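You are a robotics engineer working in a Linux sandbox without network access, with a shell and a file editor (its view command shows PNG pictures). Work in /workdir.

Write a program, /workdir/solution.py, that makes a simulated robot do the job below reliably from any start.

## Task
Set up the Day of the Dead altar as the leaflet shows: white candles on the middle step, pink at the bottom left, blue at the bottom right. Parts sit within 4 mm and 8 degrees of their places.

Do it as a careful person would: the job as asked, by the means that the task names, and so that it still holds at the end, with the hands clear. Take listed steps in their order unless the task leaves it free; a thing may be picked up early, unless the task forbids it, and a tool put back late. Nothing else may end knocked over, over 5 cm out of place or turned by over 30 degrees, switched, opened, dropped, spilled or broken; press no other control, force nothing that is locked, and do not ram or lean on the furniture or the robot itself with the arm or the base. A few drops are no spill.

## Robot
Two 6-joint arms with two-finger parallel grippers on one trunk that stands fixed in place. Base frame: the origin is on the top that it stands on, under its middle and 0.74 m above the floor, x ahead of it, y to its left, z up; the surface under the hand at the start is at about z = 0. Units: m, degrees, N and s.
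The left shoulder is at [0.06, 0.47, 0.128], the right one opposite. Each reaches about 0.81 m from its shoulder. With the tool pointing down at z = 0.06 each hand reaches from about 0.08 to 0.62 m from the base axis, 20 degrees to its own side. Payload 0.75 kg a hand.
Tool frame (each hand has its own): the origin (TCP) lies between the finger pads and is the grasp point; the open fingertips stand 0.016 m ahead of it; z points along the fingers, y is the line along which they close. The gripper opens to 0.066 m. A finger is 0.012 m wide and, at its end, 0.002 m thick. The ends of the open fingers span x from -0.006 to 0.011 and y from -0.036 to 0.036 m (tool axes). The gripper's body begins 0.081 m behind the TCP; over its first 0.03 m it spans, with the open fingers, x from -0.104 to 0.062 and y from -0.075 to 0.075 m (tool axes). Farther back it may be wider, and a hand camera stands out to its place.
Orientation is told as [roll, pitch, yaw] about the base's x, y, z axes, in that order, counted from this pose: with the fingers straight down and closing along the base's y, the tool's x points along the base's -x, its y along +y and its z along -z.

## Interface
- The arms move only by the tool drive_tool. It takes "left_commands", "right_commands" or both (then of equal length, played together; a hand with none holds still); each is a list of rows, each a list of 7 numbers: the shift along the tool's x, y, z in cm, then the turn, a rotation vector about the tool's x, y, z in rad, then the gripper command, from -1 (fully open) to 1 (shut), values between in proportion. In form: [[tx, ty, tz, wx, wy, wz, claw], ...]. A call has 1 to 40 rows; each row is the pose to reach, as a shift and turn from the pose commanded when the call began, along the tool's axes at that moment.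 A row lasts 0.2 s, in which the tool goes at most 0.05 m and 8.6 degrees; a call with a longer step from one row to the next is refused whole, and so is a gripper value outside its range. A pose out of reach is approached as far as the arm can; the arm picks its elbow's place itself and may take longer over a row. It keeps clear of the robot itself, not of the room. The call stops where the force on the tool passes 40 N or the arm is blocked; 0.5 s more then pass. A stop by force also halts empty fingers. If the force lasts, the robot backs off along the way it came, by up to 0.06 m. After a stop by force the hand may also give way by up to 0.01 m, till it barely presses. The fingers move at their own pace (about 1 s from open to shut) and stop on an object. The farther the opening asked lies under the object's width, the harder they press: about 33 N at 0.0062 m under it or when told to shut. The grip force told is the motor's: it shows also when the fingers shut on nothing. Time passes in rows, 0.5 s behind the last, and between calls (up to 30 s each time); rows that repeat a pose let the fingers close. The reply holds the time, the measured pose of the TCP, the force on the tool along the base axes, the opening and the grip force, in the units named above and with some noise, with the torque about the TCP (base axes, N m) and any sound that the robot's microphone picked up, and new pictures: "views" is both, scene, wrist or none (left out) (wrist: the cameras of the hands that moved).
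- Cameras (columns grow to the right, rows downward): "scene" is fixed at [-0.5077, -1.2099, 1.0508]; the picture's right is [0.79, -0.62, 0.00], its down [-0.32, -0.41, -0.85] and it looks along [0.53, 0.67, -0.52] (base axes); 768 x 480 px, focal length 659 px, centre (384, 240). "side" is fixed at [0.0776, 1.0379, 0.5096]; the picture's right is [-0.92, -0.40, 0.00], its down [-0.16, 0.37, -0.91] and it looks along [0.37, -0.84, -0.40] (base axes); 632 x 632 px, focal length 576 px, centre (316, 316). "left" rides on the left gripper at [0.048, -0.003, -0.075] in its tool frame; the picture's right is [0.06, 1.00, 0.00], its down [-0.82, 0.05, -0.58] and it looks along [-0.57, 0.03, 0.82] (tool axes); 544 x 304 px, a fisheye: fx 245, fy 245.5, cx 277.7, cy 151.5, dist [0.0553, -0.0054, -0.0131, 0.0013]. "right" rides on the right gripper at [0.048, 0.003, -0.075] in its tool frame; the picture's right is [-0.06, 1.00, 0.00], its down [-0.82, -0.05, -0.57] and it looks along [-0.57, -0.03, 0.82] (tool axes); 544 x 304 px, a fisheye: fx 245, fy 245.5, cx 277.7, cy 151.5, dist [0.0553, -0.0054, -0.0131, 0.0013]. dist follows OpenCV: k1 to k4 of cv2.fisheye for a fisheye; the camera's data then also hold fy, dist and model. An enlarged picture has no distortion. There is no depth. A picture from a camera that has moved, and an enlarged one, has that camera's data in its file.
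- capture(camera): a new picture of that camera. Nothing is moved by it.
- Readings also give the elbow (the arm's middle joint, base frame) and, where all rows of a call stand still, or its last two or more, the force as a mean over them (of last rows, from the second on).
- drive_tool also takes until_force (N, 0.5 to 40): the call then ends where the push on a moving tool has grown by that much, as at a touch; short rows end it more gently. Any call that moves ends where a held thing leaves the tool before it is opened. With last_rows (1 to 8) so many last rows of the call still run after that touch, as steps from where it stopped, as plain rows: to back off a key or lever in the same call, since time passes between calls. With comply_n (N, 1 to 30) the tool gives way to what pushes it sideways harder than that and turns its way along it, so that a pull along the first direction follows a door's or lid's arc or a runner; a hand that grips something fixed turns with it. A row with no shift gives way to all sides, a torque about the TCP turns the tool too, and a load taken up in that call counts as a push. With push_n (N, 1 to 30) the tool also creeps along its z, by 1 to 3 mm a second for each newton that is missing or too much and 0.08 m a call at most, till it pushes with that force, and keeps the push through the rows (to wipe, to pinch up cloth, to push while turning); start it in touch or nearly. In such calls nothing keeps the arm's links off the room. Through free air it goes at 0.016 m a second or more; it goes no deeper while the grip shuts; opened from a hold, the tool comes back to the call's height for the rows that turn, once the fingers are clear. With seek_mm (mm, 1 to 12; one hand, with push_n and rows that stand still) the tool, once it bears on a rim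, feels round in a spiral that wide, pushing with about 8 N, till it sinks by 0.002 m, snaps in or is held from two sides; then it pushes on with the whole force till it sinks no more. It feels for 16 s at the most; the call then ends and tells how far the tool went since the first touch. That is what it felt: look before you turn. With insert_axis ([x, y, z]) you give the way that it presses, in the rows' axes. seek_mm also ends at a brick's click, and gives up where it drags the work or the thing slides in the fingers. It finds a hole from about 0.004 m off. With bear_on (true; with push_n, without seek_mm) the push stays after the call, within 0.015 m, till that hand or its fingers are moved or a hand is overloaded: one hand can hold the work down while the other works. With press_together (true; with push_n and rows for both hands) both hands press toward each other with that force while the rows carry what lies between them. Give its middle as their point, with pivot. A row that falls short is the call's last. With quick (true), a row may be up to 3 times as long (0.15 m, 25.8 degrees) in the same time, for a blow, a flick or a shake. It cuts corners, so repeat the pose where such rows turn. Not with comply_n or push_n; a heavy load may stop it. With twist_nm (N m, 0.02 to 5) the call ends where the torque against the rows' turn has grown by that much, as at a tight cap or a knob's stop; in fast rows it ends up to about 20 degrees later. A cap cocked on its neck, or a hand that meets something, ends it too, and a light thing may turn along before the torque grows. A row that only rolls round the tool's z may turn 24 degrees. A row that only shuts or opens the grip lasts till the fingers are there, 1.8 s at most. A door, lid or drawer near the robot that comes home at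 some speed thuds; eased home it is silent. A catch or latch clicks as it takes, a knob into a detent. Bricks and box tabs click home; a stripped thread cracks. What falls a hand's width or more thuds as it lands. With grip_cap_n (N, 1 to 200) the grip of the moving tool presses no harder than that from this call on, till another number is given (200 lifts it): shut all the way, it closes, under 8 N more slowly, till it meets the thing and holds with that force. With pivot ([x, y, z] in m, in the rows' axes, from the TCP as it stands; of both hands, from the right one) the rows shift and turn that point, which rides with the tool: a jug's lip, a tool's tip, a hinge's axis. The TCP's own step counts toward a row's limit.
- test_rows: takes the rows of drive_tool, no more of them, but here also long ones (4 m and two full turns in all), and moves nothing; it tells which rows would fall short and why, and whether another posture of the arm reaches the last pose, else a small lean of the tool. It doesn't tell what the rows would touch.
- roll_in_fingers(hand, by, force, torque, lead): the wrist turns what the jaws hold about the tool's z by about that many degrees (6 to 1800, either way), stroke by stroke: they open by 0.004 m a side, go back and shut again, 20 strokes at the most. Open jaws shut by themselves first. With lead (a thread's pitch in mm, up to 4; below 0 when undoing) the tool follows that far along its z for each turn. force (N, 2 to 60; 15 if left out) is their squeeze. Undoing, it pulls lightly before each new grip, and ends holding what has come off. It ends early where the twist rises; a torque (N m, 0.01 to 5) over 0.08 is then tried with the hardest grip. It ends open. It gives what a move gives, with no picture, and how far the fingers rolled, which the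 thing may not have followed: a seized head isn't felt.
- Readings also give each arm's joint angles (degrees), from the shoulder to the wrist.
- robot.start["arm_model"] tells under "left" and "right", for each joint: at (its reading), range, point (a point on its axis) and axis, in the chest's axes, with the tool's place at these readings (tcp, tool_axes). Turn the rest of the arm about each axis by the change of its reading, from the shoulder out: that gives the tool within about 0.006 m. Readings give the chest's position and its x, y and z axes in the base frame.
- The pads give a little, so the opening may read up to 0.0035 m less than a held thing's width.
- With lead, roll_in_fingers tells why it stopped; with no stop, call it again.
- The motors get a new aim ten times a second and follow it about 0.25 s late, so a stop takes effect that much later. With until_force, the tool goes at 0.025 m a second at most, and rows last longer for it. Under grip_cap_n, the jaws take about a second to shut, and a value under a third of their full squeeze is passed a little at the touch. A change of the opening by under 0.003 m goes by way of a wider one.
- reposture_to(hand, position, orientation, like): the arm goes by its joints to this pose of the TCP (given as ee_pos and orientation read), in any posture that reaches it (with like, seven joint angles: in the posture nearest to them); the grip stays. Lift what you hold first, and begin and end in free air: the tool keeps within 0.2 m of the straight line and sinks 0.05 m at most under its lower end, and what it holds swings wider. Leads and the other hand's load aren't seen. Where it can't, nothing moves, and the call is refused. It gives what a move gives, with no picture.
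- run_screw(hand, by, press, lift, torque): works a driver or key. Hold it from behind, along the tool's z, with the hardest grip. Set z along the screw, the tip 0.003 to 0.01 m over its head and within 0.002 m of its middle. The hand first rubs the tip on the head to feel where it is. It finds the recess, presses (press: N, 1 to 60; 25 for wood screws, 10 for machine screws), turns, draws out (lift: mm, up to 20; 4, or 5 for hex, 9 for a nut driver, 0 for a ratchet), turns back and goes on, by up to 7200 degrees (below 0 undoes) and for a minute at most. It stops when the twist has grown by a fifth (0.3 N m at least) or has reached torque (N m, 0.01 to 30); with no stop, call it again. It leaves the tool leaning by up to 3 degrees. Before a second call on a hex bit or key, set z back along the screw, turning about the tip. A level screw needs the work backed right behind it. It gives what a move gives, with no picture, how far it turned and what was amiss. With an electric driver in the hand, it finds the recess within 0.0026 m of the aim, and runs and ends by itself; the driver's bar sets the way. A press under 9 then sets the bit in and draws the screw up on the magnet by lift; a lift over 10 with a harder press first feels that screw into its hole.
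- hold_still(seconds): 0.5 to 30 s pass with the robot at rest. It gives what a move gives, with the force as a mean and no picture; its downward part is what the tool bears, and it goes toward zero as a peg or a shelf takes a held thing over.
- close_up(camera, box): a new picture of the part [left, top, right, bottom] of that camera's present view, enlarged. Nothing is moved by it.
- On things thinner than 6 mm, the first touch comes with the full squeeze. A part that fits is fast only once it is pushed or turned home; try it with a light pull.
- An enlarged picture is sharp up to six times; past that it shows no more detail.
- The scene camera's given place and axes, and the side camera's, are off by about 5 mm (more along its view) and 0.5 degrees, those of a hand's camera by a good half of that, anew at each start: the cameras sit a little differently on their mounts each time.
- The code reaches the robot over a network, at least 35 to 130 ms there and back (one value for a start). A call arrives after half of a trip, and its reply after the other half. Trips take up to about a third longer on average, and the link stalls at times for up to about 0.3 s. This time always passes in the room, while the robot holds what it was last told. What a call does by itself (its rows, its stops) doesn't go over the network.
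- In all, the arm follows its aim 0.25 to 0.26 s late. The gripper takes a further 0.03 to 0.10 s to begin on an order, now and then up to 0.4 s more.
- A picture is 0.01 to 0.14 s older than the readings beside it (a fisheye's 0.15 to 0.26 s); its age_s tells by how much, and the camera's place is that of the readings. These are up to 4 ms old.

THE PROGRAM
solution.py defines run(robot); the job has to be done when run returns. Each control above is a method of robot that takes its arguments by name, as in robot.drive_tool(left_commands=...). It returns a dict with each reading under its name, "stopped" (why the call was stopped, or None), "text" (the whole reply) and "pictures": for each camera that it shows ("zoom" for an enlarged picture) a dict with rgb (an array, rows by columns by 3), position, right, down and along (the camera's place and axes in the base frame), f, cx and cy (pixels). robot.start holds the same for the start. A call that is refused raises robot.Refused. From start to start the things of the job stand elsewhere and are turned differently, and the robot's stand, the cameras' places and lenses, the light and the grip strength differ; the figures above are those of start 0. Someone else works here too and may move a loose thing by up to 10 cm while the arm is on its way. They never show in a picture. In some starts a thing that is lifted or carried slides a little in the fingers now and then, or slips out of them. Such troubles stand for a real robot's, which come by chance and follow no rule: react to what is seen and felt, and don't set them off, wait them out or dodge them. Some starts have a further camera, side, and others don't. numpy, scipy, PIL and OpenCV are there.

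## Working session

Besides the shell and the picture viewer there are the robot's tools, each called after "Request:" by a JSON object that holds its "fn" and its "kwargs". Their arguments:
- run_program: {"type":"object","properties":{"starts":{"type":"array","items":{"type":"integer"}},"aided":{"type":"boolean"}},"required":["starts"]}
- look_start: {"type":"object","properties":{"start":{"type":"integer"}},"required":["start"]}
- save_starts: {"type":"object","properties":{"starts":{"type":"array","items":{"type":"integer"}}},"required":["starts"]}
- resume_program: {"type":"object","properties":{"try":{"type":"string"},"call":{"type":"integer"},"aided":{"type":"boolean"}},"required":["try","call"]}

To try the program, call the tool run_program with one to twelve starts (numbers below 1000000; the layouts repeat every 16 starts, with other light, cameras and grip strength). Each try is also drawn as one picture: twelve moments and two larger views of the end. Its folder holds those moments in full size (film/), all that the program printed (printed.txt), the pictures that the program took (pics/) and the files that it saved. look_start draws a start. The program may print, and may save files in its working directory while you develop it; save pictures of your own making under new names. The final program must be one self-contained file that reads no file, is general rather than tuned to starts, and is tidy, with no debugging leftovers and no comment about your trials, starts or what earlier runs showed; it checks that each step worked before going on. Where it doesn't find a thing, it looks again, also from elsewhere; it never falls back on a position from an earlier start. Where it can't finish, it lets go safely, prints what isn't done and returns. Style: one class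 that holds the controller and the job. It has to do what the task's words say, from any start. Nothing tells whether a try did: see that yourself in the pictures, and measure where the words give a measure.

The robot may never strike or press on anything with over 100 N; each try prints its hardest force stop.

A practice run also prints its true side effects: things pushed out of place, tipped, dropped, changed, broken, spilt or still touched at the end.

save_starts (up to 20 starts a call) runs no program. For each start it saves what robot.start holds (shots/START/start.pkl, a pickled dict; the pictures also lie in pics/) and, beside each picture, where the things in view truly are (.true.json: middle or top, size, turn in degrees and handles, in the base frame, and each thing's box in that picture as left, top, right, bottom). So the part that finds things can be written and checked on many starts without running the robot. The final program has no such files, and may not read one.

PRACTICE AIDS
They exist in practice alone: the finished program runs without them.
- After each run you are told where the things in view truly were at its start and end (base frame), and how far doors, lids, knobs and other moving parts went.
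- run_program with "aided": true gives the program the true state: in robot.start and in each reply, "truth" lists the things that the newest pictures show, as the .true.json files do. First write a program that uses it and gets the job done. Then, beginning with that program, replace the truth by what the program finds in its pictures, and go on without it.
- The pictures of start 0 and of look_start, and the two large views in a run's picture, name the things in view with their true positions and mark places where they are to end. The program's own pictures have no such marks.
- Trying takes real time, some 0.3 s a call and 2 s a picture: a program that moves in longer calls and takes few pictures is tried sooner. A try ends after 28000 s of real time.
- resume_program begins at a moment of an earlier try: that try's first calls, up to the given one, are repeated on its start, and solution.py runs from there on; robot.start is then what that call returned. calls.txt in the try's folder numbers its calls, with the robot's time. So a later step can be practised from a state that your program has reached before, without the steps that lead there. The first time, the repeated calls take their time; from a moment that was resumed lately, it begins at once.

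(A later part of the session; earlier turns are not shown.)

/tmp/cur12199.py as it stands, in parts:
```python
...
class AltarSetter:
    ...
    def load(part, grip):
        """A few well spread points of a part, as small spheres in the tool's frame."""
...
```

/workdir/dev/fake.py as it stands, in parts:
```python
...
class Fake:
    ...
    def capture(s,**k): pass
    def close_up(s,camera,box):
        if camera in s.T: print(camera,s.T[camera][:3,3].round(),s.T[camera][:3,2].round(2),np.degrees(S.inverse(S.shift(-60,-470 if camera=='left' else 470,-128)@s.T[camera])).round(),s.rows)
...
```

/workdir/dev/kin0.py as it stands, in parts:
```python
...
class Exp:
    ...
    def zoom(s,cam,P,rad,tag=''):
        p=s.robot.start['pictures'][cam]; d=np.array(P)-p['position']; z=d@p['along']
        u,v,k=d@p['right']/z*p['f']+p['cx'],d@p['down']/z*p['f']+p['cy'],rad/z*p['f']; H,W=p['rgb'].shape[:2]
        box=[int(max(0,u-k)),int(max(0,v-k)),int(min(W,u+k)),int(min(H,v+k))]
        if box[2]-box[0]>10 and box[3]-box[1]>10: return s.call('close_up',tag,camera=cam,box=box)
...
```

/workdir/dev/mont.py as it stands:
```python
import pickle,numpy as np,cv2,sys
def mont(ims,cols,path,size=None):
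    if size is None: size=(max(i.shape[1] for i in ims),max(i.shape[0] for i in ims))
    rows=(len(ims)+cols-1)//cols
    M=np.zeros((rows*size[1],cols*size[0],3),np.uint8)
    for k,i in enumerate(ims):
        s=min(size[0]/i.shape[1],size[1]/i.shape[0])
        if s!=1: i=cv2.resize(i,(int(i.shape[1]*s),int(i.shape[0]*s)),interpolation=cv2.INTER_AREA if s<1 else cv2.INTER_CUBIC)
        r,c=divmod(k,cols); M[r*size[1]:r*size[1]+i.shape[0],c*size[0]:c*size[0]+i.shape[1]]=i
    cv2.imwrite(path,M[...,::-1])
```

Request:
{"fn": "run_program", "kwargs": {"starts": [320,321,322,323,324,325,326,327,328,329,330,331], "aided": false}}

```text
start 320: the program ran to its end; ended at 1105 s after 436 calls; force stops 0; side effects: none; picture: runs/034_start320/film.png
truly, at the start (base frame, m): wooden cross middle [0.46, -0.274, 0.084], turned -62.0 degrees; clay candlestick middle [0.356, 0.316, 0.022], turned 100.0 degrees; altar candle middle [0.359, -0.242, 0.052], turned -62.0 degrees; clay candlestick middle [0.117, 0.228, 0.022], turned 128.0 degrees; altar candle middle [0.405, -0.331, 0.052], turned -62.0 degrees; clay candlestick middle [0.297, 0.457, 0.022], turned -173.0 degrees; altar candle middle [0.429, -0.375, 0.052], turned -62.0 degrees; clay candlestick middle [0.199, 0.293, 0.022], turned 178.0 degrees; altar candle middle [0.382, -0.287, 0.052], turned -62.0 degrees; bud vase middle [0.293, 0.538, 0.029], turned 17.0 degrees; paper marigold middle [0.536, -0.383, 0.013], turned 163.0 degrees; bud vase middle [0.407, 0.502, 0.029], turned -172.0 degrees; paper marigold middle [0.666, -0.046, 0.014], turned 90.0 degrees; cane arch middle [0.507, 0.428, 0.117], turned -91.0 degrees; vine ring middle [0.6, 0.125, 0.008], turned 144.0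 degrees; gourd bowl middle [0.212, -0.315, 0.021], turned 22.0 degrees
truly, at the end (base frame, m): wooden cross middle [0.46, 0.07, 0.136], turned 90.0 degrees; clay candlestick middle [0.375, 0.164, 0.081], turned 56.0 degrees; altar candle middle [0.375, 0.164, 0.127], turned 49.0 degrees; clay candlestick middle [0.376, -0.025, 0.081], turned 5.0 degrees; altar candle middle [0.376, -0.025, 0.127], turned 44.0 degrees; clay candlestick middle [0.281, 0.206, 0.049], turned 145.0 degrees; altar candle middle [0.28, 0.206, 0.095], turned -107.0 degrees; clay candlestick middle [0.28, -0.063, 0.049], turned 149.0 degrees; altar candle middle [0.281, -0.063, 0.095], turned -38.0 degrees; bud vase middle [0.453, 0.139, 0.12], turned 107.0 degrees; paper marigold middle [0.453, 0.14, 0.157], turned 174.0 degrees; bud vase middle [0.453, 0.001, 0.12], turned -95.0 degrees; paper marigold middle [0.453, 0.0, 0.157], turned 61.0 degrees; cane arch middle [0.49, 0.07, 0.169], turned -90.0 degrees; vine ring middle [0.375, 0.071, 0.067], turned -158.0 degrees; gourd bowl middle [0.375, 0.07, 0.088], turned 126.0 degrees
The altar is set up.

start 321: the program ran to its end; ended at 996 s after 418 calls; force stops 0; side effects: none; picture: runs/034_start321/film.png
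truly, at the start (base frame, m): wooden cross middle [0.377, -0.361, 0.084], turned -103.0 degrees; clay candlestick middle [0.108, 0.091, 0.022], turned 124.0 degrees; altar candle middle [0.32, -0.272, 0.052], turned -103.0 degrees; clay candlestick middle [0.22, 0.5, 0.022], turned -151.0 degrees; altar candle middle [0.298, -0.369, 0.052], turned -103.0 degrees; clay candlestick middle [0.193, 0.366, 0.022], turned 25.0 degrees; altar candle middle [0.287, -0.418, 0.052], turned -103.0 degrees; clay candlestick middle [0.131, 0.267, 0.022], turned -70.0 degrees; altar candle middle [0.309, -0.32, 0.052], turned -103.0 degrees; bud vase middle [0.041, 0.214, 0.029], turned -98.0 degrees; paper marigold middle [0.51, -0.081, 0.014], turned 84.0 degrees; bud vase middle [0.3, 0.456, 0.029], turned -33.0 degrees; paper marigold middle [0.197, -0.186, 0.027], turned 140.0 degrees; cane arch middle [0.412, 0.345, 0.117], turned -89.0 degrees; vine ring middle [0.309, 0.297, 0.008], turned 109.0 degrees; gourd bowl middle [0.179, -0.329, 0.021], turned 28.0 degrees
truly, at the end (base frame, m): wooden cross middle [0.36, 0.02, 0.136], turned -90.0 degrees; clay candlestick middle [0.275, 0.114, 0.081], turned 79.0 degrees; altar candle middle [0.275, 0.114, 0.127], turned -104.0 degrees; clay candlestick middle [0.18, -0.114, 0.049], turned -15.0 degrees; altar candle middle [0.275, -0.074, 0.127], turned -103.0 degrees; clay candlestick middle [0.18, 0.154, 0.049], turned -20.0 degrees; altar candle middle [0.18, 0.155, 0.095], turned -134.0 degrees; clay candlestick middle [0.275, -0.074, 0.081], turned 155.0 degrees; altar candle middle [0.18, -0.114, 0.095], turned -58.0 degrees; bud vase middle [0.352, -0.049, 0.12], turned -179.0 degrees; paper marigold middle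 [0.352, 0.09, 0.157], turned 79.0 degrees; bud vase middle [0.352, 0.089, 0.12], turned 75.0 degrees; paper marigold middle [0.352, -0.049, 0.157], turned -27.0 degrees; cane arch middle [0.39, 0.02, 0.169], turned -90.0 degrees; vine ring middle [0.276, 0.021, 0.067], turned -42.0 degrees; gourd bowl middle [0.276, 0.021, 0.088], turned 136.0 degrees
The altar is set up.

start 322: the program ran to its end; ended at 1121 s after 445 calls; force stops 0; side effects: none; picture: runs/034_start322/film.png
truly, at the start (base frame, m): wooden cross middle [0.436, -0.225, 0.084], turned -96.0 degrees; clay candlestick middle [0.214, 0.283, 0.022], turned 3.0 degrees; altar candle middle [0.369, -0.142, 0.052], turned -96.0 degrees; clay candlestick middle [0.238, 0.353, 0.022], turned -23.0 degrees; altar candle middle [0.359, -0.242, 0.052], turned -96.0 degrees; clay candlestick middle [0.313, 0.321, 0.022], turned 145.0 degrees; altar candle middle [0.353, -0.292, 0.052], turned -96.0 degrees; clay candlestick middle [0.354, 0.577, 0.022], turned -152.0 degrees; altar candle middle [0.364, -0.192, 0.052], turned -96.0 degrees; bud vase middle [0.218, 0.536, 0.029], turned -39.0 degrees; paper marigold middle [0.681, -0.277, 0.014], turned 29.0 degrees; bud vase middle [0.349, 0.447, 0.029], turned -23.0 degrees; paper marigold middle [0.604, -0.12, 0.013], turned -16.0 degrees; cane arch middle [0.517, 0.442, 0.117], turned -92.0 degrees; vine ring middle [0.603, -0.001, 0.008], turned 13.0 degrees; gourd bowl middle [0.402, -0.479, 0.021], turned -24.0 degrees
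truly, at the end (base frame, m): wooden cross middle [0.46, 0.07, 0.136], turned 90.0 degrees; clay candlestick middle [0.28, 0.205, 0.049], turned 3.0 degrees; altar candle middle [0.376, 0.166, 0.127], turned -102.0 degrees; clay candlestick middle [0.28, -0.064, 0.049], turned 171.0 degrees; altar candle middle [0.374, -0.024, 0.127], turned -107.0 degrees; clay candlestick middle [0.374, -0.024, 0.081], turned -145.0 degrees; altar candle middle [0.281, 0.205, 0.095], turned 20.0 degrees; clay candlestick middle [0.375, 0.165, 0.081], turned 120.0 degrees; altar candle middle [0.28, -0.064, 0.095], turned -79.0 degrees; bud vase middle [0.453, 0.14, 0.12], turned 51.0 degrees; paper marigold middle [0.452, 0.14, 0.157], turned 82.0 degrees; bud vase middle [0.453, 0.001, 0.12], turned 60.0 degrees; paper marigold middle [0.452, 0.001, 0.157], turned 59.0 degrees; cane arch middle [0.49, 0.07, 0.169], turned -90.0 degrees; vine ring middle [0.375, 0.07, 0.067], turned -3.0 degrees; gourd bowl middle [0.375, 0.07, 0.088], turned 98.0 degrees
The altar is set up.

start 323: the program ran to its end; ended at 1284 s after 488 calls; force stops 0; side effects: none; picture: runs/034_start323/film.png
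truly, at the start (base frame, m): wooden cross middle [0.449, -0.184, 0.084], turned -87.0 degrees; clay candlestick middle [0.112, 0.04, 0.022], turned -152.0 degrees; altar candle middle [0.371, -0.112, 0.052], turned -87.0 degrees; clay candlestick middle [0.311, 0.436, 0.022], turned 54.0 degrees; altar candle middle [0.376, -0.212, 0.052], turned -87.0 degrees; clay candlestick middle [0.049, 0.172, 0.022], turned 107.0 degrees; altar candle middle [0.378, -0.262, 0.052], turned -87.0 degrees; clay candlestick middle [0.139, 0.58, 0.022], turned -44.0 degrees; altar candle middle [0.373, -0.162, 0.052], turned -87.0 degrees; bud vase middle [0.275, 0.33, 0.029], turned 118.0 degrees; paper marigold middle [0.177, -0.279, 0.014], turned -135.0 degrees; bud vase middle [0.489, 0.268, 0.029], turned 168.0 degrees; paper marigold middle [0.303, -0.351, 0.013], turned -115.0 degrees; cane arch middle [0.483, 0.45, 0.117], turned -94.0 degrees; vine ring middle [0.502, 0.17, 0.008], turned 165.0 degrees; gourd bowl middle [0.199, -0.133, 0.021], turned -88.0 degrees
truly, at the end (base frame, m): wooden cross middle [0.41, 0.12, 0.136], turned 89.0 degrees; clay candlestick middle [0.325, 0.216, 0.081], turned -134.0 degrees; altar candle middle [0.325, 0.215, 0.127], turned -86.0 degrees; clay candlestick middle [0.231, 0.256, 0.049], turned 8.0 degrees; altar candle middle [0.326, 0.024, 0.127], turned -105.0 degrees; clay candlestick middle [0.326, 0.025, 0.081], turned 166.0 degrees; altar candle middle [0.231, 0.256, 0.095], turned -135.0 degrees; clay candlestick middle [0.23, -0.015, 0.049], turned 93.0 degrees; altar candle middle [0.23, -0.015, 0.095], turned -60.0 degrees; bud vase middle [0.404, 0.189, 0.12], turned -125.0 degrees; paper marigold middle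 [0.404, 0.19, 0.157], turned 109.0 degrees; bud vase middle [0.403, 0.05, 0.12], turned -34.0 degrees; paper marigold middle [0.403, 0.048, 0.157], turned 91.0 degrees; cane arch middle [0.44, 0.12, 0.169], turned -90.0 degrees; vine ring middle [0.327, 0.121, 0.067], turned 177.0 degrees; gourd bowl middle [0.327, 0.121, 0.088], turned -62.0 degrees
Setback: the fingers missed the vase
Setback: the fingers missed the plate
The altar is set up.

start 324: the program ran to its end; ended at 1367 s after 515 calls; force stops 0; side effects: none; picture: runs/034_start324/film.png
truly, at the start (base frame, m): wooden cross middle [0.495, -0.205, 0.084], turned -90.0 degrees; clay candlestick middle [0.205, 0.113, 0.022], turned 23.0 degrees; altar candle middle [0.42, -0.129, 0.052], turned -90.0 degrees; clay candlestick middle [0.323, 0.311, 0.022], turned 143.0 degrees; altar candle middle [0.42, -0.23, 0.052], turned -90.0 degrees; clay candlestick middle [0.401, 0.477, 0.022], turned -180.0 degrees; altar candle middle [0.42, -0.28, 0.052], turned -90.0 degrees; clay candlestick middle [0.423, 0.613, 0.022], turned -80.0 degrees; altar candle middle [0.42, -0.18, 0.052], turned -90.0 degrees; bud vase middle [0.292, 0.506, 0.029], turned 89.0 degrees; paper marigold middle [0.446, -0.094, 0.032], turned -150.0 degrees; bud vase middle [0.189, 0.266, 0.029], turned -115.0 degrees; paper marigold middle [0.489, -0.397, 0.014], turned 54.0 degrees; cane arch middle [0.516, 0.443, 0.117], turned -94.0 degrees; vine ring middle [0.326, 0.605, 0.008], turned -36.0 degrees; gourd bowl middle [0.311, -0.339, 0.021], turned -114.0 degrees
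truly, at the end (base frame, m): wooden cross middle [0.46, 0.12, 0.136], turned 90.0 degrees; clay candlestick middle [0.281, 0.255, 0.049], turned 4.0 degrees; altar candle middle [0.377, 0.214, 0.127], turned -100.0 degrees; clay candlestick middle [0.281, -0.015, 0.049], turned 157.0 degrees; altar candle middle [0.375, 0.025, 0.127], turned -105.0 degrees; clay candlestick middle [0.374, 0.025, 0.081], turned 148.0 degrees; altar candle middle [0.281, 0.256, 0.095], turned -134.0 degrees; clay candlestick middle [0.376, 0.214, 0.081], turned -168.0 degrees; altar candle middle [0.282, -0.014, 0.095], turned -74.0 degrees; bud vase middle [0.453, 0.189, 0.12], turned -180.0 degrees; paper marigold middle [0.453, 0.049, 0.157], turned -40.0 degrees; bud vase middle [0.454, 0.049, 0.12], turned -145.0 degrees; paper marigold middle [0.453, 0.189, 0.157], turned 141.0 degrees; cane arch middle [0.49, 0.12, 0.169], turned -90.0 degrees; vine ring middle [0.375, 0.121, 0.067], turned 21.0 degrees; gourd bowl middle [0.375, 0.121, 0.088], turned 46.0 degrees
Setback: the fingers missed the tamal
Setback: the fingers missed the bowl
The altar is set up.

start 325: the program ran to its end; ended at 1067 s after 431 calls; force stops 0; side effects: none; picture: runs/034_start325/film.png
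truly, at the start (base frame, m): wooden cross middle [0.575, -0.126, 0.084], turned -96.0 degrees; clay candlestick middle [0.385, 0.576, 0.022], turned 71.0 degrees; altar candle middle [0.507, -0.044, 0.052], turned -96.0 degrees; clay candlestick middle [0.384, 0.43, 0.022], turned 96.0 degrees; altar candle middle [0.497, -0.144, 0.052], turned -96.0 degrees; clay candlestick middle [0.5, 0.275, 0.022], turned 90.0 degrees; altar candle middle [0.492, -0.193, 0.052], turned -96.0 degrees; clay candlestick middle [0.165, 0.363, 0.022], turned -25.0 degrees; altar candle middle [0.502, -0.094, 0.052], turned -96.0 degrees; bud vase middle [0.399, 0.339, 0.029], turned -29.0 degrees; paper marigold middle [0.189, -0.248, 0.014], turned 142.0 degrees; bud vase middle [0.21, 0.524, 0.029], turned 176.0 degrees; paper marigold middle [0.203, -0.127, 0.014], turned 88.0 degrees; cane arch middle [0.482, 0.473, 0.117], turned -87.0 degrees; vine ring middle [0.134, 0.26, 0.008], turned 178.0 degrees; gourd bowl middle [0.31, -0.367, 0.021], turned 169.0 degrees
truly, at the end (base frame, m): wooden cross middle [0.41, 0.12, 0.136], turned 90.0 degrees; clay candlestick middle [0.326, 0.215, 0.081], turned -3.0 degrees; altar candle middle [0.325, 0.025, 0.127], turned -114.0 degrees; clay candlestick middle [0.325, 0.025, 0.081], turned 68.0 degrees; altar candle middle [0.326, 0.215, 0.127], turned -31.0 degrees; clay candlestick middle [0.23, -0.016, 0.049], turned -29.0 degrees; altar candle middle [0.232, 0.256, 0.095], turned 0.0 degrees; clay candlestick middle [0.231, 0.256, 0.049], turned -71.0 degrees; altar candle middle [0.23, -0.016, 0.095], turned -69.0 degrees; bud vase middle [0.403, 0.049, 0.12], turned 78.0 degrees; paper marigold middle [0.404, 0.049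, 0.157], turned 105.0 degrees; bud vase middle [0.402, 0.19, 0.12], turned -77.0 degrees; paper marigold middle [0.403, 0.189, 0.157], turned 110.0 degrees; cane arch middle [0.44, 0.12, 0.169], turned -90.0 degrees; vine ring middle [0.324, 0.121, 0.067], turned 165.0 degrees; gourd bowl middle [0.324, 0.121, 0.088], turned -69.0 degrees
The altar is set up.

start 326: the program ran to its end; ended at 1388 s after 540 calls; force stops 0; side effects: none; picture: runs/034_start326/film.png
truly, at the start (base frame, m): wooden cross middle [0.445, -0.205, 0.084], turned -90.0 degrees; clay candlestick middle [0.272, 0.311, 0.022], turned -108.0 degrees; altar candle middle [0.37, -0.13, 0.052], turned -90.0 degrees; clay candlestick middle [0.061, 0.229, 0.022], turned 111.0 degrees; altar candle middle [0.37, -0.23, 0.052], turned -90.0 degrees; clay candlestick middle [0.493, 0.129, 0.022], turned -88.0 degrees; altar candle middle [0.37, -0.28, 0.052], turned -90.0 degrees; clay candlestick middle [0.268, 0.415, 0.022], turned -34.0 degrees; altar candle middle [0.37, -0.18, 0.052], turned -90.0 degrees; bud vase middle [0.276, 0.489, 0.029], turned -106.0 degrees; paper marigold middle [0.577, 0.039, 0.013], turned 144.0 degrees; bud vase middle [0.349, 0.352, 0.029], turned -18.0 degrees; paper marigold middle [0.632, -0.229, 0.014], turned 61.0 degrees; cane arch middle [0.45, 0.466, 0.117], turned -91.0 degrees; vine ring middle [0.511, 0.206, 0.008], turned -88.0 degrees; gourd bowl middle [0.197, -0.238, 0.021], turned 176.0 degrees
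truly, at the end (base frame, m): wooden cross middle [0.41, 0.12, 0.136], turned 90.0 degrees; clay candlestick middle [0.326, 0.025, 0.081], turned -63.0 degrees; altar candle middle [0.327, 0.214, 0.127], turned -105.0 degrees; clay candlestick middle [0.231, 0.255, 0.049], turned 154.0 degrees; altar candle middle [0.326, 0.025, 0.127], turned -107.0 degrees; clay candlestick middle [0.326, 0.214, 0.081], turned -165.0 degrees; altar candle middle [0.231, 0.256, 0.095], turned -141.0 degrees; clay candlestick middle [0.231, -0.015, 0.049], turned -94.0 degrees; altar candle middle [0.23, -0.015, 0.095], turned -57.0 degrees; bud vase middle [0.404, 0.189, 0.12], turned -48.0 degrees; paper marigold middle [0.402, 0.19, 0.157], turned 120.0 degrees; bud vase middle [0.403, 0.05, 0.12], turned 89.0 degrees; paper marigold middle [0.402, 0.049, 0.157], turned 15.0 degrees; cane arch middle [0.44, 0.12, 0.169], turned -90.0 degrees; vine ring middle [0.324, 0.121, 0.067], turned 77.0 degrees; gourd bowl middle [0.324, 0.121, 0.088], turned -104.0 degrees
Setback: things have been moved
Setback: things have been moved
Setback: the marigold has turned in the fingers
The altar is set up.

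start 327: the program ran to its end; ended at 1293 s after 506 calls; force stops 1, the hardest at 40 N; side effects: none; picture: runs/034_start327/film.png
truly, at the start (base frame, m): wooden cross middle [0.552, -0.365, 0.084], turned -86.0 degrees; clay candlestick middle [0.146, 0.252, 0.022], turned 54.0 degrees; altar candle middle [0.472, -0.295, 0.052], turned -86.0 degrees; clay candlestick middle [0.148, 0.35, 0.022], turned -149.0 degrees; altar candle middle [0.479, -0.395, 0.052], turned -86.0 degrees; clay candlestick middle [0.276, 0.181, 0.022], turned 69.0 degrees; altar candle middle [0.482, -0.445, 0.052], turned -86.0 degrees; clay candlestick middle [0.406, 0.473, 0.022], turned -127.0 degrees; altar candle middle [0.476, -0.345, 0.052], turned -86.0 degrees; bud vase middle [0.062, 0.244, 0.029], turned 23.0 degrees; paper marigold middle [0.562, -0.196, 0.014], turned 176.0 degrees; bud vase middle [0.389, 0.191, 0.029], turned 52.0 degrees; paper marigold middle [0.364, -0.379, 0.014], turned 149.0 degrees; cane arch middle [0.523, 0.322, 0.117], turned -97.0 degrees; vine ring middle [0.641, -0.077, 0.008], turned 155.0 degrees; gourd bowl middle [0.251, -0.347, 0.021], turned -50.0 degrees
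truly, at the end (base frame, m): wooden cross middle [0.46, -0.03, 0.136], turned -90.0 degrees; clay candlestick middle [0.279, 0.106, 0.049], turned 40.0 degrees; altar candle middle [0.376, 0.066, 0.127], turned -14.0 degrees; clay candlestick middle [0.281, -0.165, 0.049], turned 1.0 degrees; altar candle middle [0.376, -0.124, 0.127], turned -121.0 degrees; clay candlestick middle [0.376, 0.065, 0.081], turned 55.0 degrees; altar candle middle [0.279, 0.106, 0.095], turned 16.0 degrees; clay candlestick middle [0.376, -0.125, 0.081], turned -53.0 degrees; altar candle middle [0.282, -0.165, 0.095], turned -42.0 degrees; bud vase middle [0.453, 0.04, 0.12], turned -62.0 degrees; paper marigold middle [0.451, -0.101, 0.157], turned 106.0 degrees; bud vase middle [0.452, -0.101, 0.12], turned 155.0 degrees; paper marigold middle [0.453, 0.041, 0.157], turned 90.0 degrees; cane arch middle [0.487, -0.03, 0.169], turned -90.0 degrees; vine ring middle [0.376, -0.029, 0.067], turned 117.0 degrees; gourd bowl middle [0.376, -0.029, 0.088], turned 45.0 degrees
Setback: things have been moved
Setback: the right arm stopped: stopped in row 5 (right hand): the force on the tool passed its limit at 40 N (the readings are from after the stop); the commanded pose is now the measured one
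The altar is set up.

start 328: the program ran to its end; ended at 1229 s after 471 calls; force stops 0; side effects: none; picture: runs/034_start328/film.png
truly, at the start (base frame, m): wooden cross middle [0.325, -0.227, 0.084], turned -91.0 degrees; clay candlestick middle [0.206, 0.492, 0.022], turned -169.0 degrees; altar candle middle [0.251, -0.151, 0.052], turned -91.0 degrees; clay candlestick middle [-0.052, 0.313, 0.022], turned 155.0 degrees; altar candle middle [0.249, -0.251, 0.052], turned -91.0 degrees; clay candlestick middle [0.408, 0.177, 0.022], turned 48.0 degrees; altar candle middle [0.249, -0.301, 0.052], turned -91.0 degrees; clay candlestick middle [0.268, 0.62, 0.022], turned -179.0 degrees; altar candle middle [0.25, -0.201, 0.052], turned -91.0 degrees; bud vase middle [0.186, 0.6, 0.029], turned 141.0 degrees; paper marigold middle [0.448, -0.203, 0.014], turned -3.0 degrees; bud vase middle [0.134, 0.347, 0.029], turned 178.0 degrees; paper marigold middle [0.488, 0.037, 0.014], turned 86.0 degrees; cane arch middle [0.367, 0.498, 0.117], turned -90.0 degrees; vine ring middle [0.256, 0.411, 0.008], turned -107.0 degrees; gourd bowl middle [0.106, -0.259, 0.021], turned 68.0 degrees
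truly, at the end (base frame, m): wooden cross middle [0.31, 0.12, 0.136], turned 89.0 degrees; clay candlestick middle [0.129, 0.255, 0.049], turned 86.0 degrees; altar candle middle [0.224, 0.215, 0.127], turned -72.0 degrees; clay candlestick middle [0.13, -0.014, 0.049], turned -176.0 degrees; altar candle middle [0.226, 0.027, 0.127], turned -89.0 degrees; clay candlestick middle [0.226, 0.027, 0.081], turned -103.0 degrees; altar candle middle [0.129, 0.255, 0.095], turned -119.0 degrees; clay candlestick middle [0.224, 0.216, 0.081], turned 13.0 degrees; altar candle middle [0.131, -0.014, 0.095], turned -76.0 degrees; bud vase middle [0.303, 0.19, 0.12], turned -145.0 degrees; paper marigold middle [0.302, 0.051, 0.157], turned 62.0 degrees; bud vase middle [0.302, 0.051, 0.12], turned 87.0 degrees; paper marigold middle [0.303, 0.19, 0.157], turned 78.0 degrees; cane arch middle [0.338, 0.12, 0.169], turned -90.0 degrees; vine ring middle [0.226, 0.121, 0.067], turned 177.0 degrees; gourd bowl middle [0.226, 0.121, 0.088], turned -172.0 degrees
Setback: things have been moved
The altar is set up.

start 329: the program ran to its end; ended at 1068 s after 426 calls; force stops 0; side effects: none; picture: runs/034_start329/film.png
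truly, at the start (base frame, m): wooden cross middle [0.487, -0.3, 0.084], turned -92.0 degrees; clay candlestick middle [0.286, 0.525, 0.022], turned 34.0 degrees; altar candle middle [0.415, -0.222, 0.052], turned -92.0 degrees; clay candlestick middle [0.292, 0.303, 0.022], turned 14.0 degrees; altar candle middle [0.411, -0.322, 0.052], turned -92.0 degrees; clay candlestick middle [0.249, 0.443, 0.022], turned -162.0 degrees; altar candle middle [0.409, -0.371, 0.052], turned -92.0 degrees; clay candlestick middle [0.115, 0.223, 0.022], turned 26.0 degrees; altar candle middle [0.413, -0.272, 0.052], turned -92.0 degrees; bud vase middle [0.426, 0.422, 0.029], turned 85.0 degrees; paper marigold middle [0.529, -0.113, 0.013], turned -179.0 degrees; bud vase middle [0.381, 0.539, 0.029], turned -93.0 degrees; paper marigold middle [0.577, -0.174, 0.013], turned 160.0 degrees; cane arch middle [0.528, 0.453, 0.117], turned -90.0 degrees; vine ring middle [0.428, 0.319, 0.008], turned -98.0 degrees; gourd bowl middle [0.217, -0.34, 0.021], turned 87.0 degrees
truly, at the end (base frame, m): wooden cross middle [0.46, 0.07, 0.136], turned 90.0 degrees; clay candlestick middle [0.376, -0.025, 0.081], turned -170.0 degrees; altar candle middle [0.376, 0.165, 0.127], turned 15.0 degrees; clay candlestick middle [0.375, 0.164, 0.081], turned -30.0 degrees; altar candle middle [0.376, -0.025, 0.127], turned -103.0 degrees; clay candlestick middle [0.281, -0.066, 0.049], turned 6.0 degrees; altar candle middle [0.281, 0.204, 0.095], turned 31.0 degrees; clay candlestick middle [0.281, 0.204, 0.049], turned 57.0 degrees; altar candle middle [0.282, -0.065, 0.095], turned -66.0 degrees; bud vase middle [0.454, -0.001, 0.12], turned 179.0 degrees; paper marigold middle [0.454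, 0.0, 0.157], turned 85.0 degrees; bud vase middle [0.453, 0.14, 0.12], turned -3.0 degrees; paper marigold middle [0.454, 0.14, 0.157], turned 129.0 degrees; cane arch middle [0.49, 0.069, 0.169], turned -90.0 degrees; vine ring middle [0.377, 0.071, 0.067], turned 62.0 degrees; gourd bowl middle [0.377, 0.071, 0.088], turned -149.0 degrees
The altar is set up.

start 330: the program ran to its end; ended at 1211 s after 482 calls; force stops 0; side effects: none; picture: runs/034_start330/film.png
truly, at the start (base frame, m): wooden cross middle [0.454, -0.372, 0.084], turned -91.0 degrees; clay candlestick middle [0.381, 0.253, 0.022], turned 94.0 degrees; altar candle middle [0.38, -0.295, 0.052], turned -91.0 degrees; clay candlestick middle [0.276, 0.228, 0.022], turned 68.0 degrees; altar candle middle [0.379, -0.395, 0.052], turned -91.0 degrees; clay candlestick middle [0.146, 0.203, 0.022], turned 118.0 degrees; altar candle middle [0.378, -0.445, 0.052], turned -91.0 degrees; clay candlestick middle [0.358, 0.432, 0.022], turned -59.0 degrees; altar candle middle [0.38, -0.345, 0.052], turned -91.0 degrees; bud vase middle [0.147, 0.339, 0.029], turned -162.0 degrees; paper marigold middle [0.656, -0.486, 0.013], turned -61.0 degrees; bud vase middle [0.208, 0.095, 0.029], turned -168.0 degrees; paper marigold middle [0.431, -0.262, 0.032], turned 146.0 degrees; cane arch middle [0.531, 0.338, 0.117], turned -92.0 degrees; vine ring middle [0.591, -0.053, 0.008], turned 90.0 degrees; gourd bowl middle [0.241, -0.462, 0.021], turned -68.0 degrees
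truly, at the end (base frame, m): wooden cross middle [0.46, -0.03, 0.136], turned -89.0 degrees; clay candlestick middle [0.281, 0.105, 0.049], turned 62.0 degrees; altar candle middle [0.376, 0.065, 0.127], turned -15.0 degrees; clay candlestick middle [0.376, 0.065, 0.081], turned 35.0 degrees; altar candle middle [0.374, -0.124, 0.127], turned -117.0 degrees; clay candlestick middle [0.375, -0.125, 0.081], turned 62.0 degrees; altar candle middle [0.281, 0.105, 0.095], turned -59.0 degrees; clay candlestick middle [0.28, -0.165, 0.049], turned 166.0 degrees; altar candle middle [0.28, -0.165, 0.095], turned -48.0 degrees; bud vase middle [0.452, 0.04, 0.12], turned 21.0 degrees; paper marigold middle [0.453, -0.099, 0.157], turned 67.0 degrees; bud vase middle [0.453, -0.099, 0.12], turned -169.0 degrees; paper marigold middle [0.451, 0.04, 0.157], turned -105.0 degrees; cane arch middle [0.49, -0.03, 0.169], turned -90.0 degrees; vine ring middle [0.375, -0.031, 0.067], turned -110.0 degrees; gourd bowl middle [0.375, -0.031, 0.088], turned 81.0 degrees
Setback: things have been moved
The altar is set up.

start 331: the program ran to its end; ended at 1298 s after 495 calls; force stops 0; side effects: none; picture: runs/034_start331/film.png
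truly, at the start (base frame, m): wooden cross middle [0.484, -0.236, 0.084], turned -91.0 degrees; clay candlestick middle [0.358, 0.522, 0.022], turned 120.0 degrees; altar candle middle [0.41, -0.16, 0.052], turned -91.0 degrees; clay candlestick middle [0.347, 0.287, 0.022], turned 146.0 degrees; altar candle middle [0.408, -0.26, 0.052], turned -91.0 degrees; clay candlestick middle [0.349, 0.405, 0.022], turned -55.0 degrees; altar candle middle [0.407, -0.31, 0.052], turned -91.0 degrees; clay candlestick middle [0.145, 0.323, 0.022], turned -35.0 degrees; altar candle middle [0.409, -0.21, 0.052], turned -91.0 degrees; bud vase middle [0.239, 0.305, 0.029], turned 119.0 degrees; paper marigold middle [0.416, -0.416, 0.014], turned 89.0 degrees; bud vase middle [0.448, 0.445, 0.029], turned 0.0 degrees; paper marigold middle [0.601, -0.22, 0.014], turned -165.0 degrees; cane arch middle [0.532, 0.433, 0.117], turned -88.0 degrees; vine ring middle [0.447, 0.327, 0.008], turned -81.0 degrees; gourd bowl middle [0.2, -0.318, 0.021], turned 133.0 degrees
truly, at the end (base frame, m): wooden cross middle [0.46, 0.07, 0.136], turned -90.0 degrees; clay candlestick middle [0.374, -0.024, 0.081], turned 151.0 degrees; altar candle middle [0.376, 0.165, 0.127], turned -2.0 degrees; clay candlestick middle [0.376, 0.164, 0.081], turned 124.0 degrees; altar candle middle [0.375, -0.023, 0.127], turned -105.0 degrees; clay candlestick middle [0.282, 0.205, 0.049], turned -101.0 degrees; altar candle middle [0.281, 0.205, 0.095], turned -139.0 degrees; clay candlestick middle [0.281, -0.066, 0.049], turned -172.0 degrees; altar candle middle [0.281, -0.065, 0.095], turned -66.0 degrees; bud vase middle [0.451, 0.001, 0.12], turned -145.0 degrees; paper marigold middle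 [0.452, 0.139, 0.157], turned 118.0 degrees; bud vase middle [0.452, 0.14, 0.12], turned -92.0 degrees; paper marigold middle [0.451, 0.0, 0.157], turned 152.0 degrees; cane arch middle [0.49, 0.069, 0.169], turned -90.0 degrees; vine ring middle [0.375, 0.07, 0.067], turned 112.0 degrees; gourd bowl middle [0.376, 0.07, 0.088], turned -102.0 degrees
Setback: the left arm stopped: the vase slipped out
Setback: things have been moved
The altar is set up.
```

```bash
cd /workdir; grep -n -B3 -A1 reposture runs/034_start327/calls.txt | cut -d: -f2- | sed 's/^[0-9]*-//' | tr '\n' ';' | sed 's/;--;/\n/g'; echo; ls runs/034_start327/film; ls runs/034_start327/pics | grep png | tr '\n' ' ' | sed 's/_zoom.png//g'; grep -c close_up runs/034_start327/calls.txt
```

```text
1 0.8 s reposture_to;2 2.5 s drive_tool;3 3.3 s reposture_to;4 5.0 s drive_tool;5 7.6 s drive_tool;6 8.5 s reposture_to;7 11.2 s drive_tool;8 12.0 s reposture_to;9 18.1 s drive_tool;-;178 451.9 s drive_tool;179 452.0 s close_up;180 456.5 s drive_tool;181 457.4 s reposture_to;182 462.1 s drive_tool;183 463.0 s reposture_to;184 469.3 s drive_tool;-;231 597.8 s drive_tool;232 599.8 s drive_tool;233 601.4 s drive_tool;234 602.2 s reposture_to;235 607.7 s drive_tool;236 608.6 s reposture_to;237 614.7 s drive_tool;238 615.5 s reposture_to;239 621.1 s drive_tool;-;493 1253.0 s close_up;494 1253.2 s close_up;495 1257.2 s drive_tool;496 1258.1 s reposture_to;497 1263.8 s drive_tool;498 1264.7 s reposture_to;499 1271.2 s drive_tool;
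00_0s.png
01_45s.png
02_71s.png
03_121s.png
04_220s.png
05_280s.png
06_416s.png
07_530s.png
08_734s.png
09_1023s.png
10_1135s.png
11_1293s.png
000_left.png 000_right.png 000_scene.png 000_side.png 012 013 016 019 022 024 027 030 033 035 038 040 043 048 052 055 057 060 062 065 067 070 072 074 077 082 088 089 105 106 109 110 114 120 121 130 131 137 138 141 142 147 153 154 163 164 168 175 176 184 185 189 195 196 202 203 206 207 212 219 221 224 229 235 236 241 242 245 246 249 256 257 265 266 279 281 284 288 294 295 300 301 304 310 311 316 317 320 326 327 332 333 336 342 343 348 349 352 359 360 367 368 371 377 378 384 385 388 393 394 401 402 405 410 411 417 418 422 427 428 441 442 446 451 452 458 459 462 468 469 475 476 479 484 485 491 492 496 501 502 510 511 514 520 521 529 530 533 538 539 544 545 552 554 557 155
```

View /workdir/runs/034_start327/film.png

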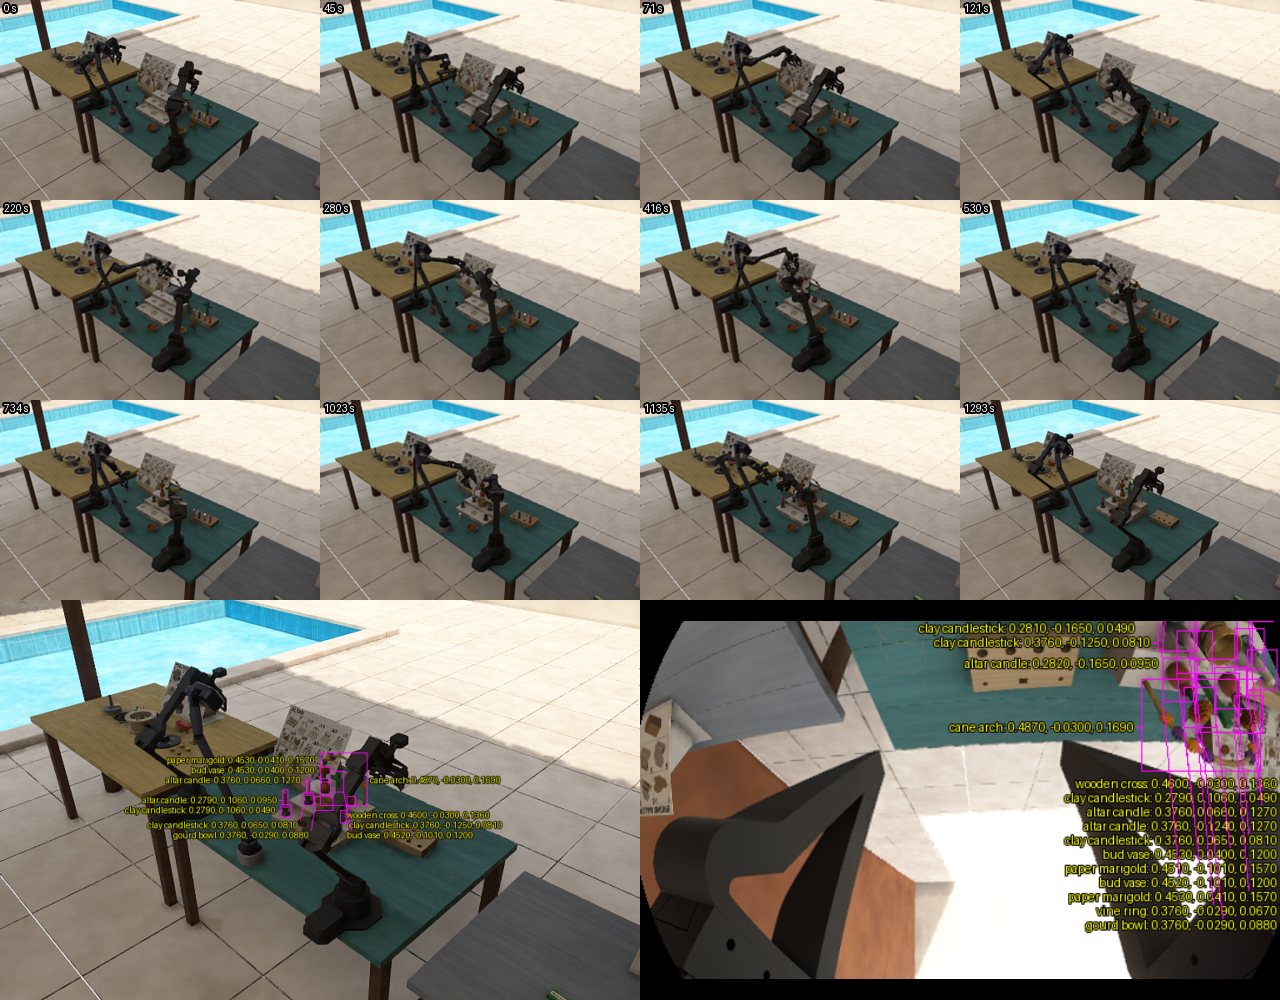

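```bash
cd /workdir/dev; sed -n 222,250p ../runs/034_start327/calls.txt | tr '\n' ';'; python - <<'EOF'
import glob,cv2,json
from mont import mont
d='/workdir/runs/034_start327'
C=[int(l.split()[0]) for l in open(d+'/calls.txt') if 'close_up' in l]; P=sorted(glob.glob(d+'/pics/*zoom.png'))
k=max(i for i,c in enumerate(C) if c<233); ims=[]
for i in range(k-1,k+5):
    im=cv2.imread(P[i])[...,::-1].copy(); cv2.putText(im,str(C[i]),(5,25),0,.9,(255,255,0),2); ims.append(im); print(C[i],json.load(open(P[i][:-3]+'json'))['position'])
mont(ims,3,'/tmp/a.png',(600,420))
EOF
```

```text
222 583.9 s drive_tool;223 584.9 s drive_tool;224 585.9 s drive_tool;225 588.0 s drive_tool;226 591.0 s drive_tool;227 591.2 s close_up;228 591.3 s close_up;229 594.7 s drive_tool;230 595.7 s drive_tool;231 597.8 s drive_tool;232 599.8 s drive_tool;233 601.4 s drive_tool;234 602.2 s reposture_to;235 607.7 s drive_tool;236 608.6 s reposture_to;237 614.7 s drive_tool;238 615.5 s reposture_to;239 621.1 s drive_tool;240 621.2 s close_up;241 626.2 s drive_tool;242 626.4 s close_up;243 633.7 s drive_tool;244 637.9 s drive_tool;245 638.0 s close_up;246 642.2 s drive_tool;247 649.9 s drive_tool;248 653.6 s drive_tool;249 653.7 s close_up;250 657.4 s drive_tool;227 [0.2838, -0.0578, 0.1467]
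228 [0.3756, 0.1946, 0.2986]
240 [0.309, -0.0255, 0.3513]
242 [0.4675, -0.2825, 0.2517]
245 [0.272, 0.1879, 0.2472]
249 [0.1978, -0.3045, 0.2001]
```

View /tmp/a.png

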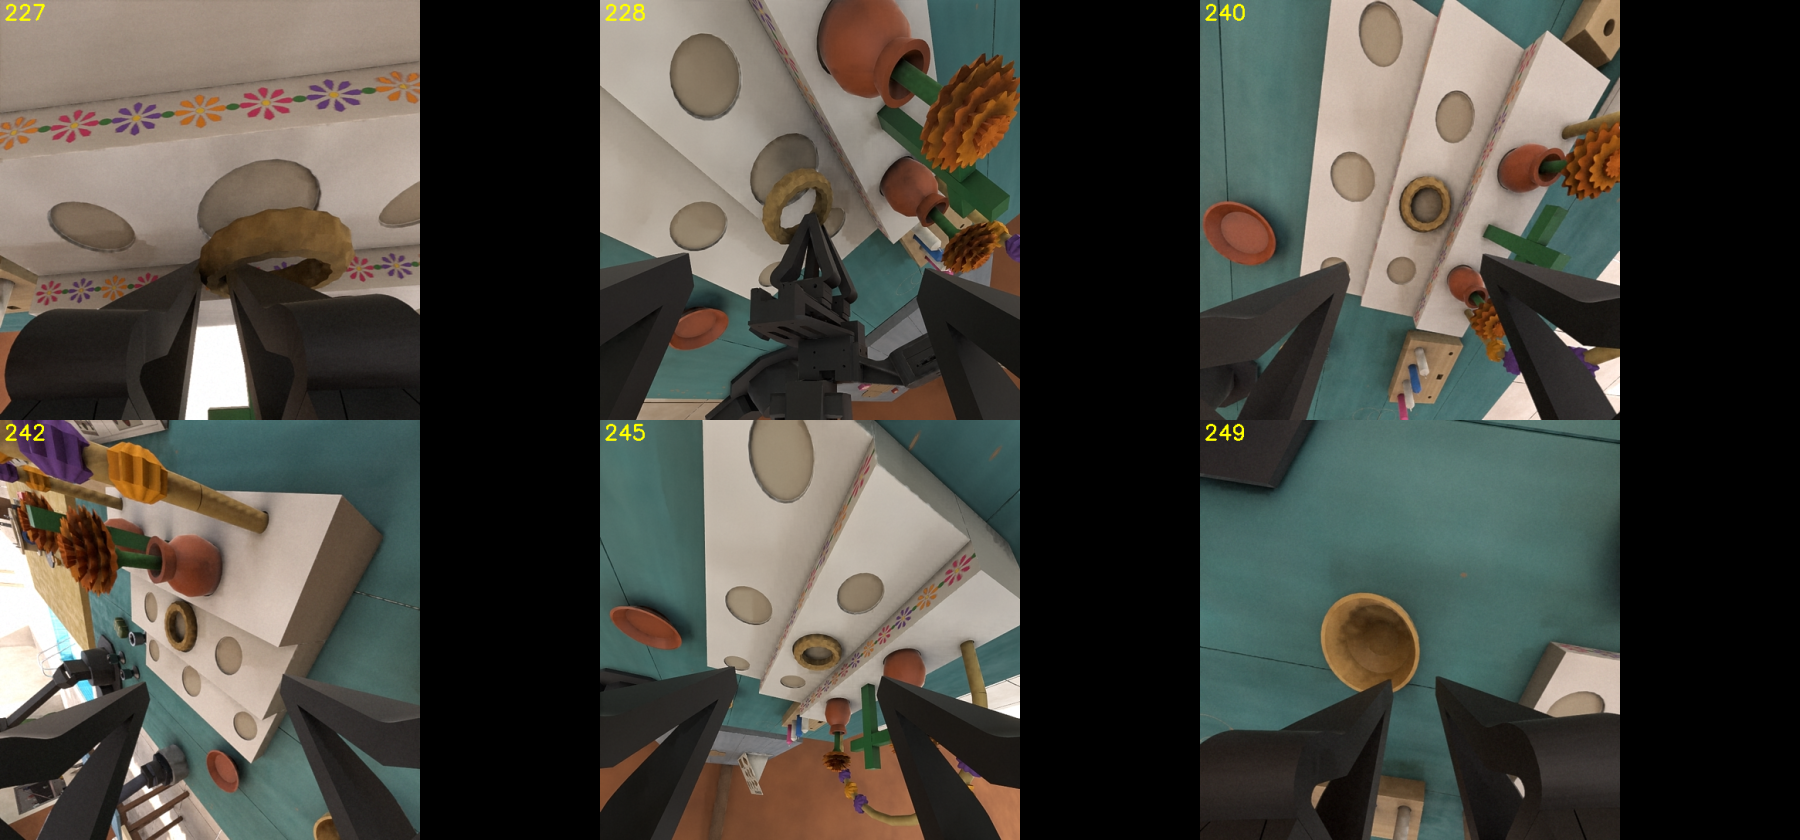

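```bash
cd /workdir; cat > solution.py <<'EOF'
import cv2
def run(robot):
    print(robot.start["text"][:1100])
    for cam, box in (("left", [200, 60, 360, 200]), ("left", [100, 0, 440, 304]), ("right", [150, 60, 400, 230])):
        robot.close_up(camera=cam, box=box)
    robot.capture(camera="side")
EOF
sed -n '/    def stages/,/    def vantage\|    def settings/p' dev/final_v2.py | head -60
```

```text
    def stages(part, tools, rise=0):
        """Tool poses, three on the way of an empty hand away from a part there, and three on that of a hand with it."""
        back, raised = tools @ shift(z=-BACK), shift(z=rise) @ tools
        if part.kind == "tamal":
            back = shift(z=BACK) @ tools
        return np.stack([tools, (tools + back) / 2, back, shift(z=35) @ back,
                         (tools + raised) / 2, raised, raised + (back - tools) * .45])

    def ease(self, arm, stages, obstacles, opening):
        """How well an arm can go through the stages of taking hold or letting go; -inf where it cannot."""
        joints = self.reach(arm, stages)[0].reshape(len(stages), -1, 6)
        spare = np.minimum(joints - JOINT_LOW, JOINT_HIGH - joints).min((0, 2)) / DEG
        room = np.where((spare > 2) & (np.ptp(joints, axis=0).max(1) < 1), ROOMY, 0.)
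        for stage in joints:
            room[room > 2] = np.minimum(room[room > 2], self.clearance(
                arm, stage[room > 2], obstacles, hand_beads(opening), ROOMY, close=True))
        tilt = np.arccos(-stages[0, ..., 2, 2].clip(-1, 1)).ravel()
        cost = (80 / np.maximum(room, 1) + 40 / np.clip(spare, 1, 30)
                + joints[0, :, 3] ** 2 + joints[0, :, 5] ** 2 / 4 + 2 * tilt ** 2)
        for tool in arm.shunned:
            change = (stages[0] - tool).reshape(-1, 4, 4)
            cost += 8 * np.exp(-3 * (change[:, :3, :3] ** 2).sum((1, 2))) * (norm(change[:, :3, 3], axis=1) < 110)
        return np.where(room > 2, -cost, -np.inf).reshape(stages.shape[1:-2])

    def access(self, part, ghosts):
        """How well a hand can take hold of a part if further things stand about."""
        obstacles = self.obstacles(ignored=[part], ghosts=ghosts)
        return max(self.ease(arm, self.stages(part, part.pose @ group.tools, RISE), obstacles, group.opening).max()
                   - group.cost for arm in self.arms for group in self.grasps(part.kind, 8))

    def settings(self, arm, part, task, tools, opening):
```

Request:
{"fn": "resume_program", "kwargs": {"try": "034_start327", "call": 232, "aided": true}}

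```text
start 327: the program ran to its end; ended at 600 s after 4 calls; force stops 0; side effects: none; picture: runs/035_start327/film.png
truly, at the start (base frame, m): wooden cross middle [0.552, -0.365, 0.084], turned -86.0 degrees; clay candlestick middle [0.146, 0.252, 0.022], turned 54.0 degrees; altar candle middle [0.472, -0.295, 0.052], turned -86.0 degrees; clay candlestick middle [0.148, 0.35, 0.022], turned -149.0 degrees; altar candle middle [0.479, -0.395, 0.052], turned -86.0 degrees; clay candlestick middle [0.276, 0.181, 0.022], turned 69.0 degrees; altar candle middle [0.482, -0.445, 0.052], turned -86.0 degrees; clay candlestick middle [0.406, 0.473, 0.022], turned -127.0 degrees; altar candle middle [0.476, -0.345, 0.052], turned -86.0 degrees; bud vase middle [0.062, 0.244, 0.029], turned 23.0 degrees; paper marigold middle [0.562, -0.196, 0.014], turned 176.0 degrees; bud vase middle [0.389, 0.191, 0.029], turned 52.0 degrees; paper marigold middle [0.364, -0.379, 0.014], turned 149.0 degrees; cane arch middle [0.523, 0.322, 0.117], turned -97.0 degrees; vine ring middle [0.641, -0.077, 0.008], turned 155.0 degrees; gourd bowl middle [0.251, -0.347, 0.021], turned -50.0 degrees
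truly, at the end (base frame, m): wooden cross middle [0.46, -0.03, 0.136], turned -90.0 degrees; clay candlestick middle [0.146, 0.252, 0.022], turned 54.0 degrees; altar candle middle [0.472, -0.295, 0.052], turned -86.0 degrees; clay candlestick middle [0.148, 0.35, 0.022], turned -149.0 degrees; altar candle middle [0.479, -0.395, 0.052], turned -86.0 degrees; clay candlestick middle [0.276, 0.181, 0.022], turned 69.0 degrees; altar candle middle [0.482, -0.445, 0.052], turned -86.0 degrees; clay candlestick middle [0.406, 0.473, 0.022], turned -127.0 degrees; altar candle middle [0.476, -0.345, 0.052], turned -86.0 degrees; bud vase middle [0.453, 0.04, 0.12], turned -62.0 degrees; paper marigold middle [0.451, -0.101, 0.157], turned 106.0 degrees; bud vase middle [0.452, -0.101, 0.12], turned 155.0 degrees; paper marigold middle [0.453, 0.041, 0.157], turned 90.0 degrees; cane arch middle [0.487, -0.03, 0.169], turned -90.0 degrees; vine ring middle [0.376, -0.029, 0.067], turned 116.0 degrees; gourd bowl middle [0.251, -0.347, 0.021], turned -50.0 degrees
time: 599.8
left_ee_pos: [0.3563, 0.1174, 0.2589]
left_orientation: [34.8, -20.8, -138.5]
left_wrist_force: [0.3, -0.1, 0.0]
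left_mean force: [0.45, -0.23, -0.28]
left_wrist_torque: [-0.01, 0.0, 0.01]
left_width: 0.0658
left_grasp_force: 0.1
left_joint angles: [40.9, -1.8, 0.0, 95.1, 26.3, 55.2, -100.2]
left_elbow: [0.0981, 0.437, 0.43]
right_ee_pos: [0.3762, -0.0541, 0.0774]
right_orientation: [-0.7, -33.3, 1.9]
right_wrist_force: [7.3, 8.0, -7.2]
right_mean force: [7.42, 8.53, -7.82]
right_wrist_torque: [0.46, -0.15, 0.26]
right_width: 0.0266
right_grasp_force: 0.0
right_joint angles: [63.5, 27.2, 0.0, 87.1, -36.5, 55.1, 80.3]
right_elbow: [0.1449, -0.2998, 0.3678]
right joints allow a turn about the tool's z of: [90.0, -250.0]
chest position: [-0.0, -0.0002, 0.1281]
chest axes: [[1.0, 0.0, -0.0001], [0.0, 1.0, 0.0], [0.0001, 0.0, 1.0]]
```

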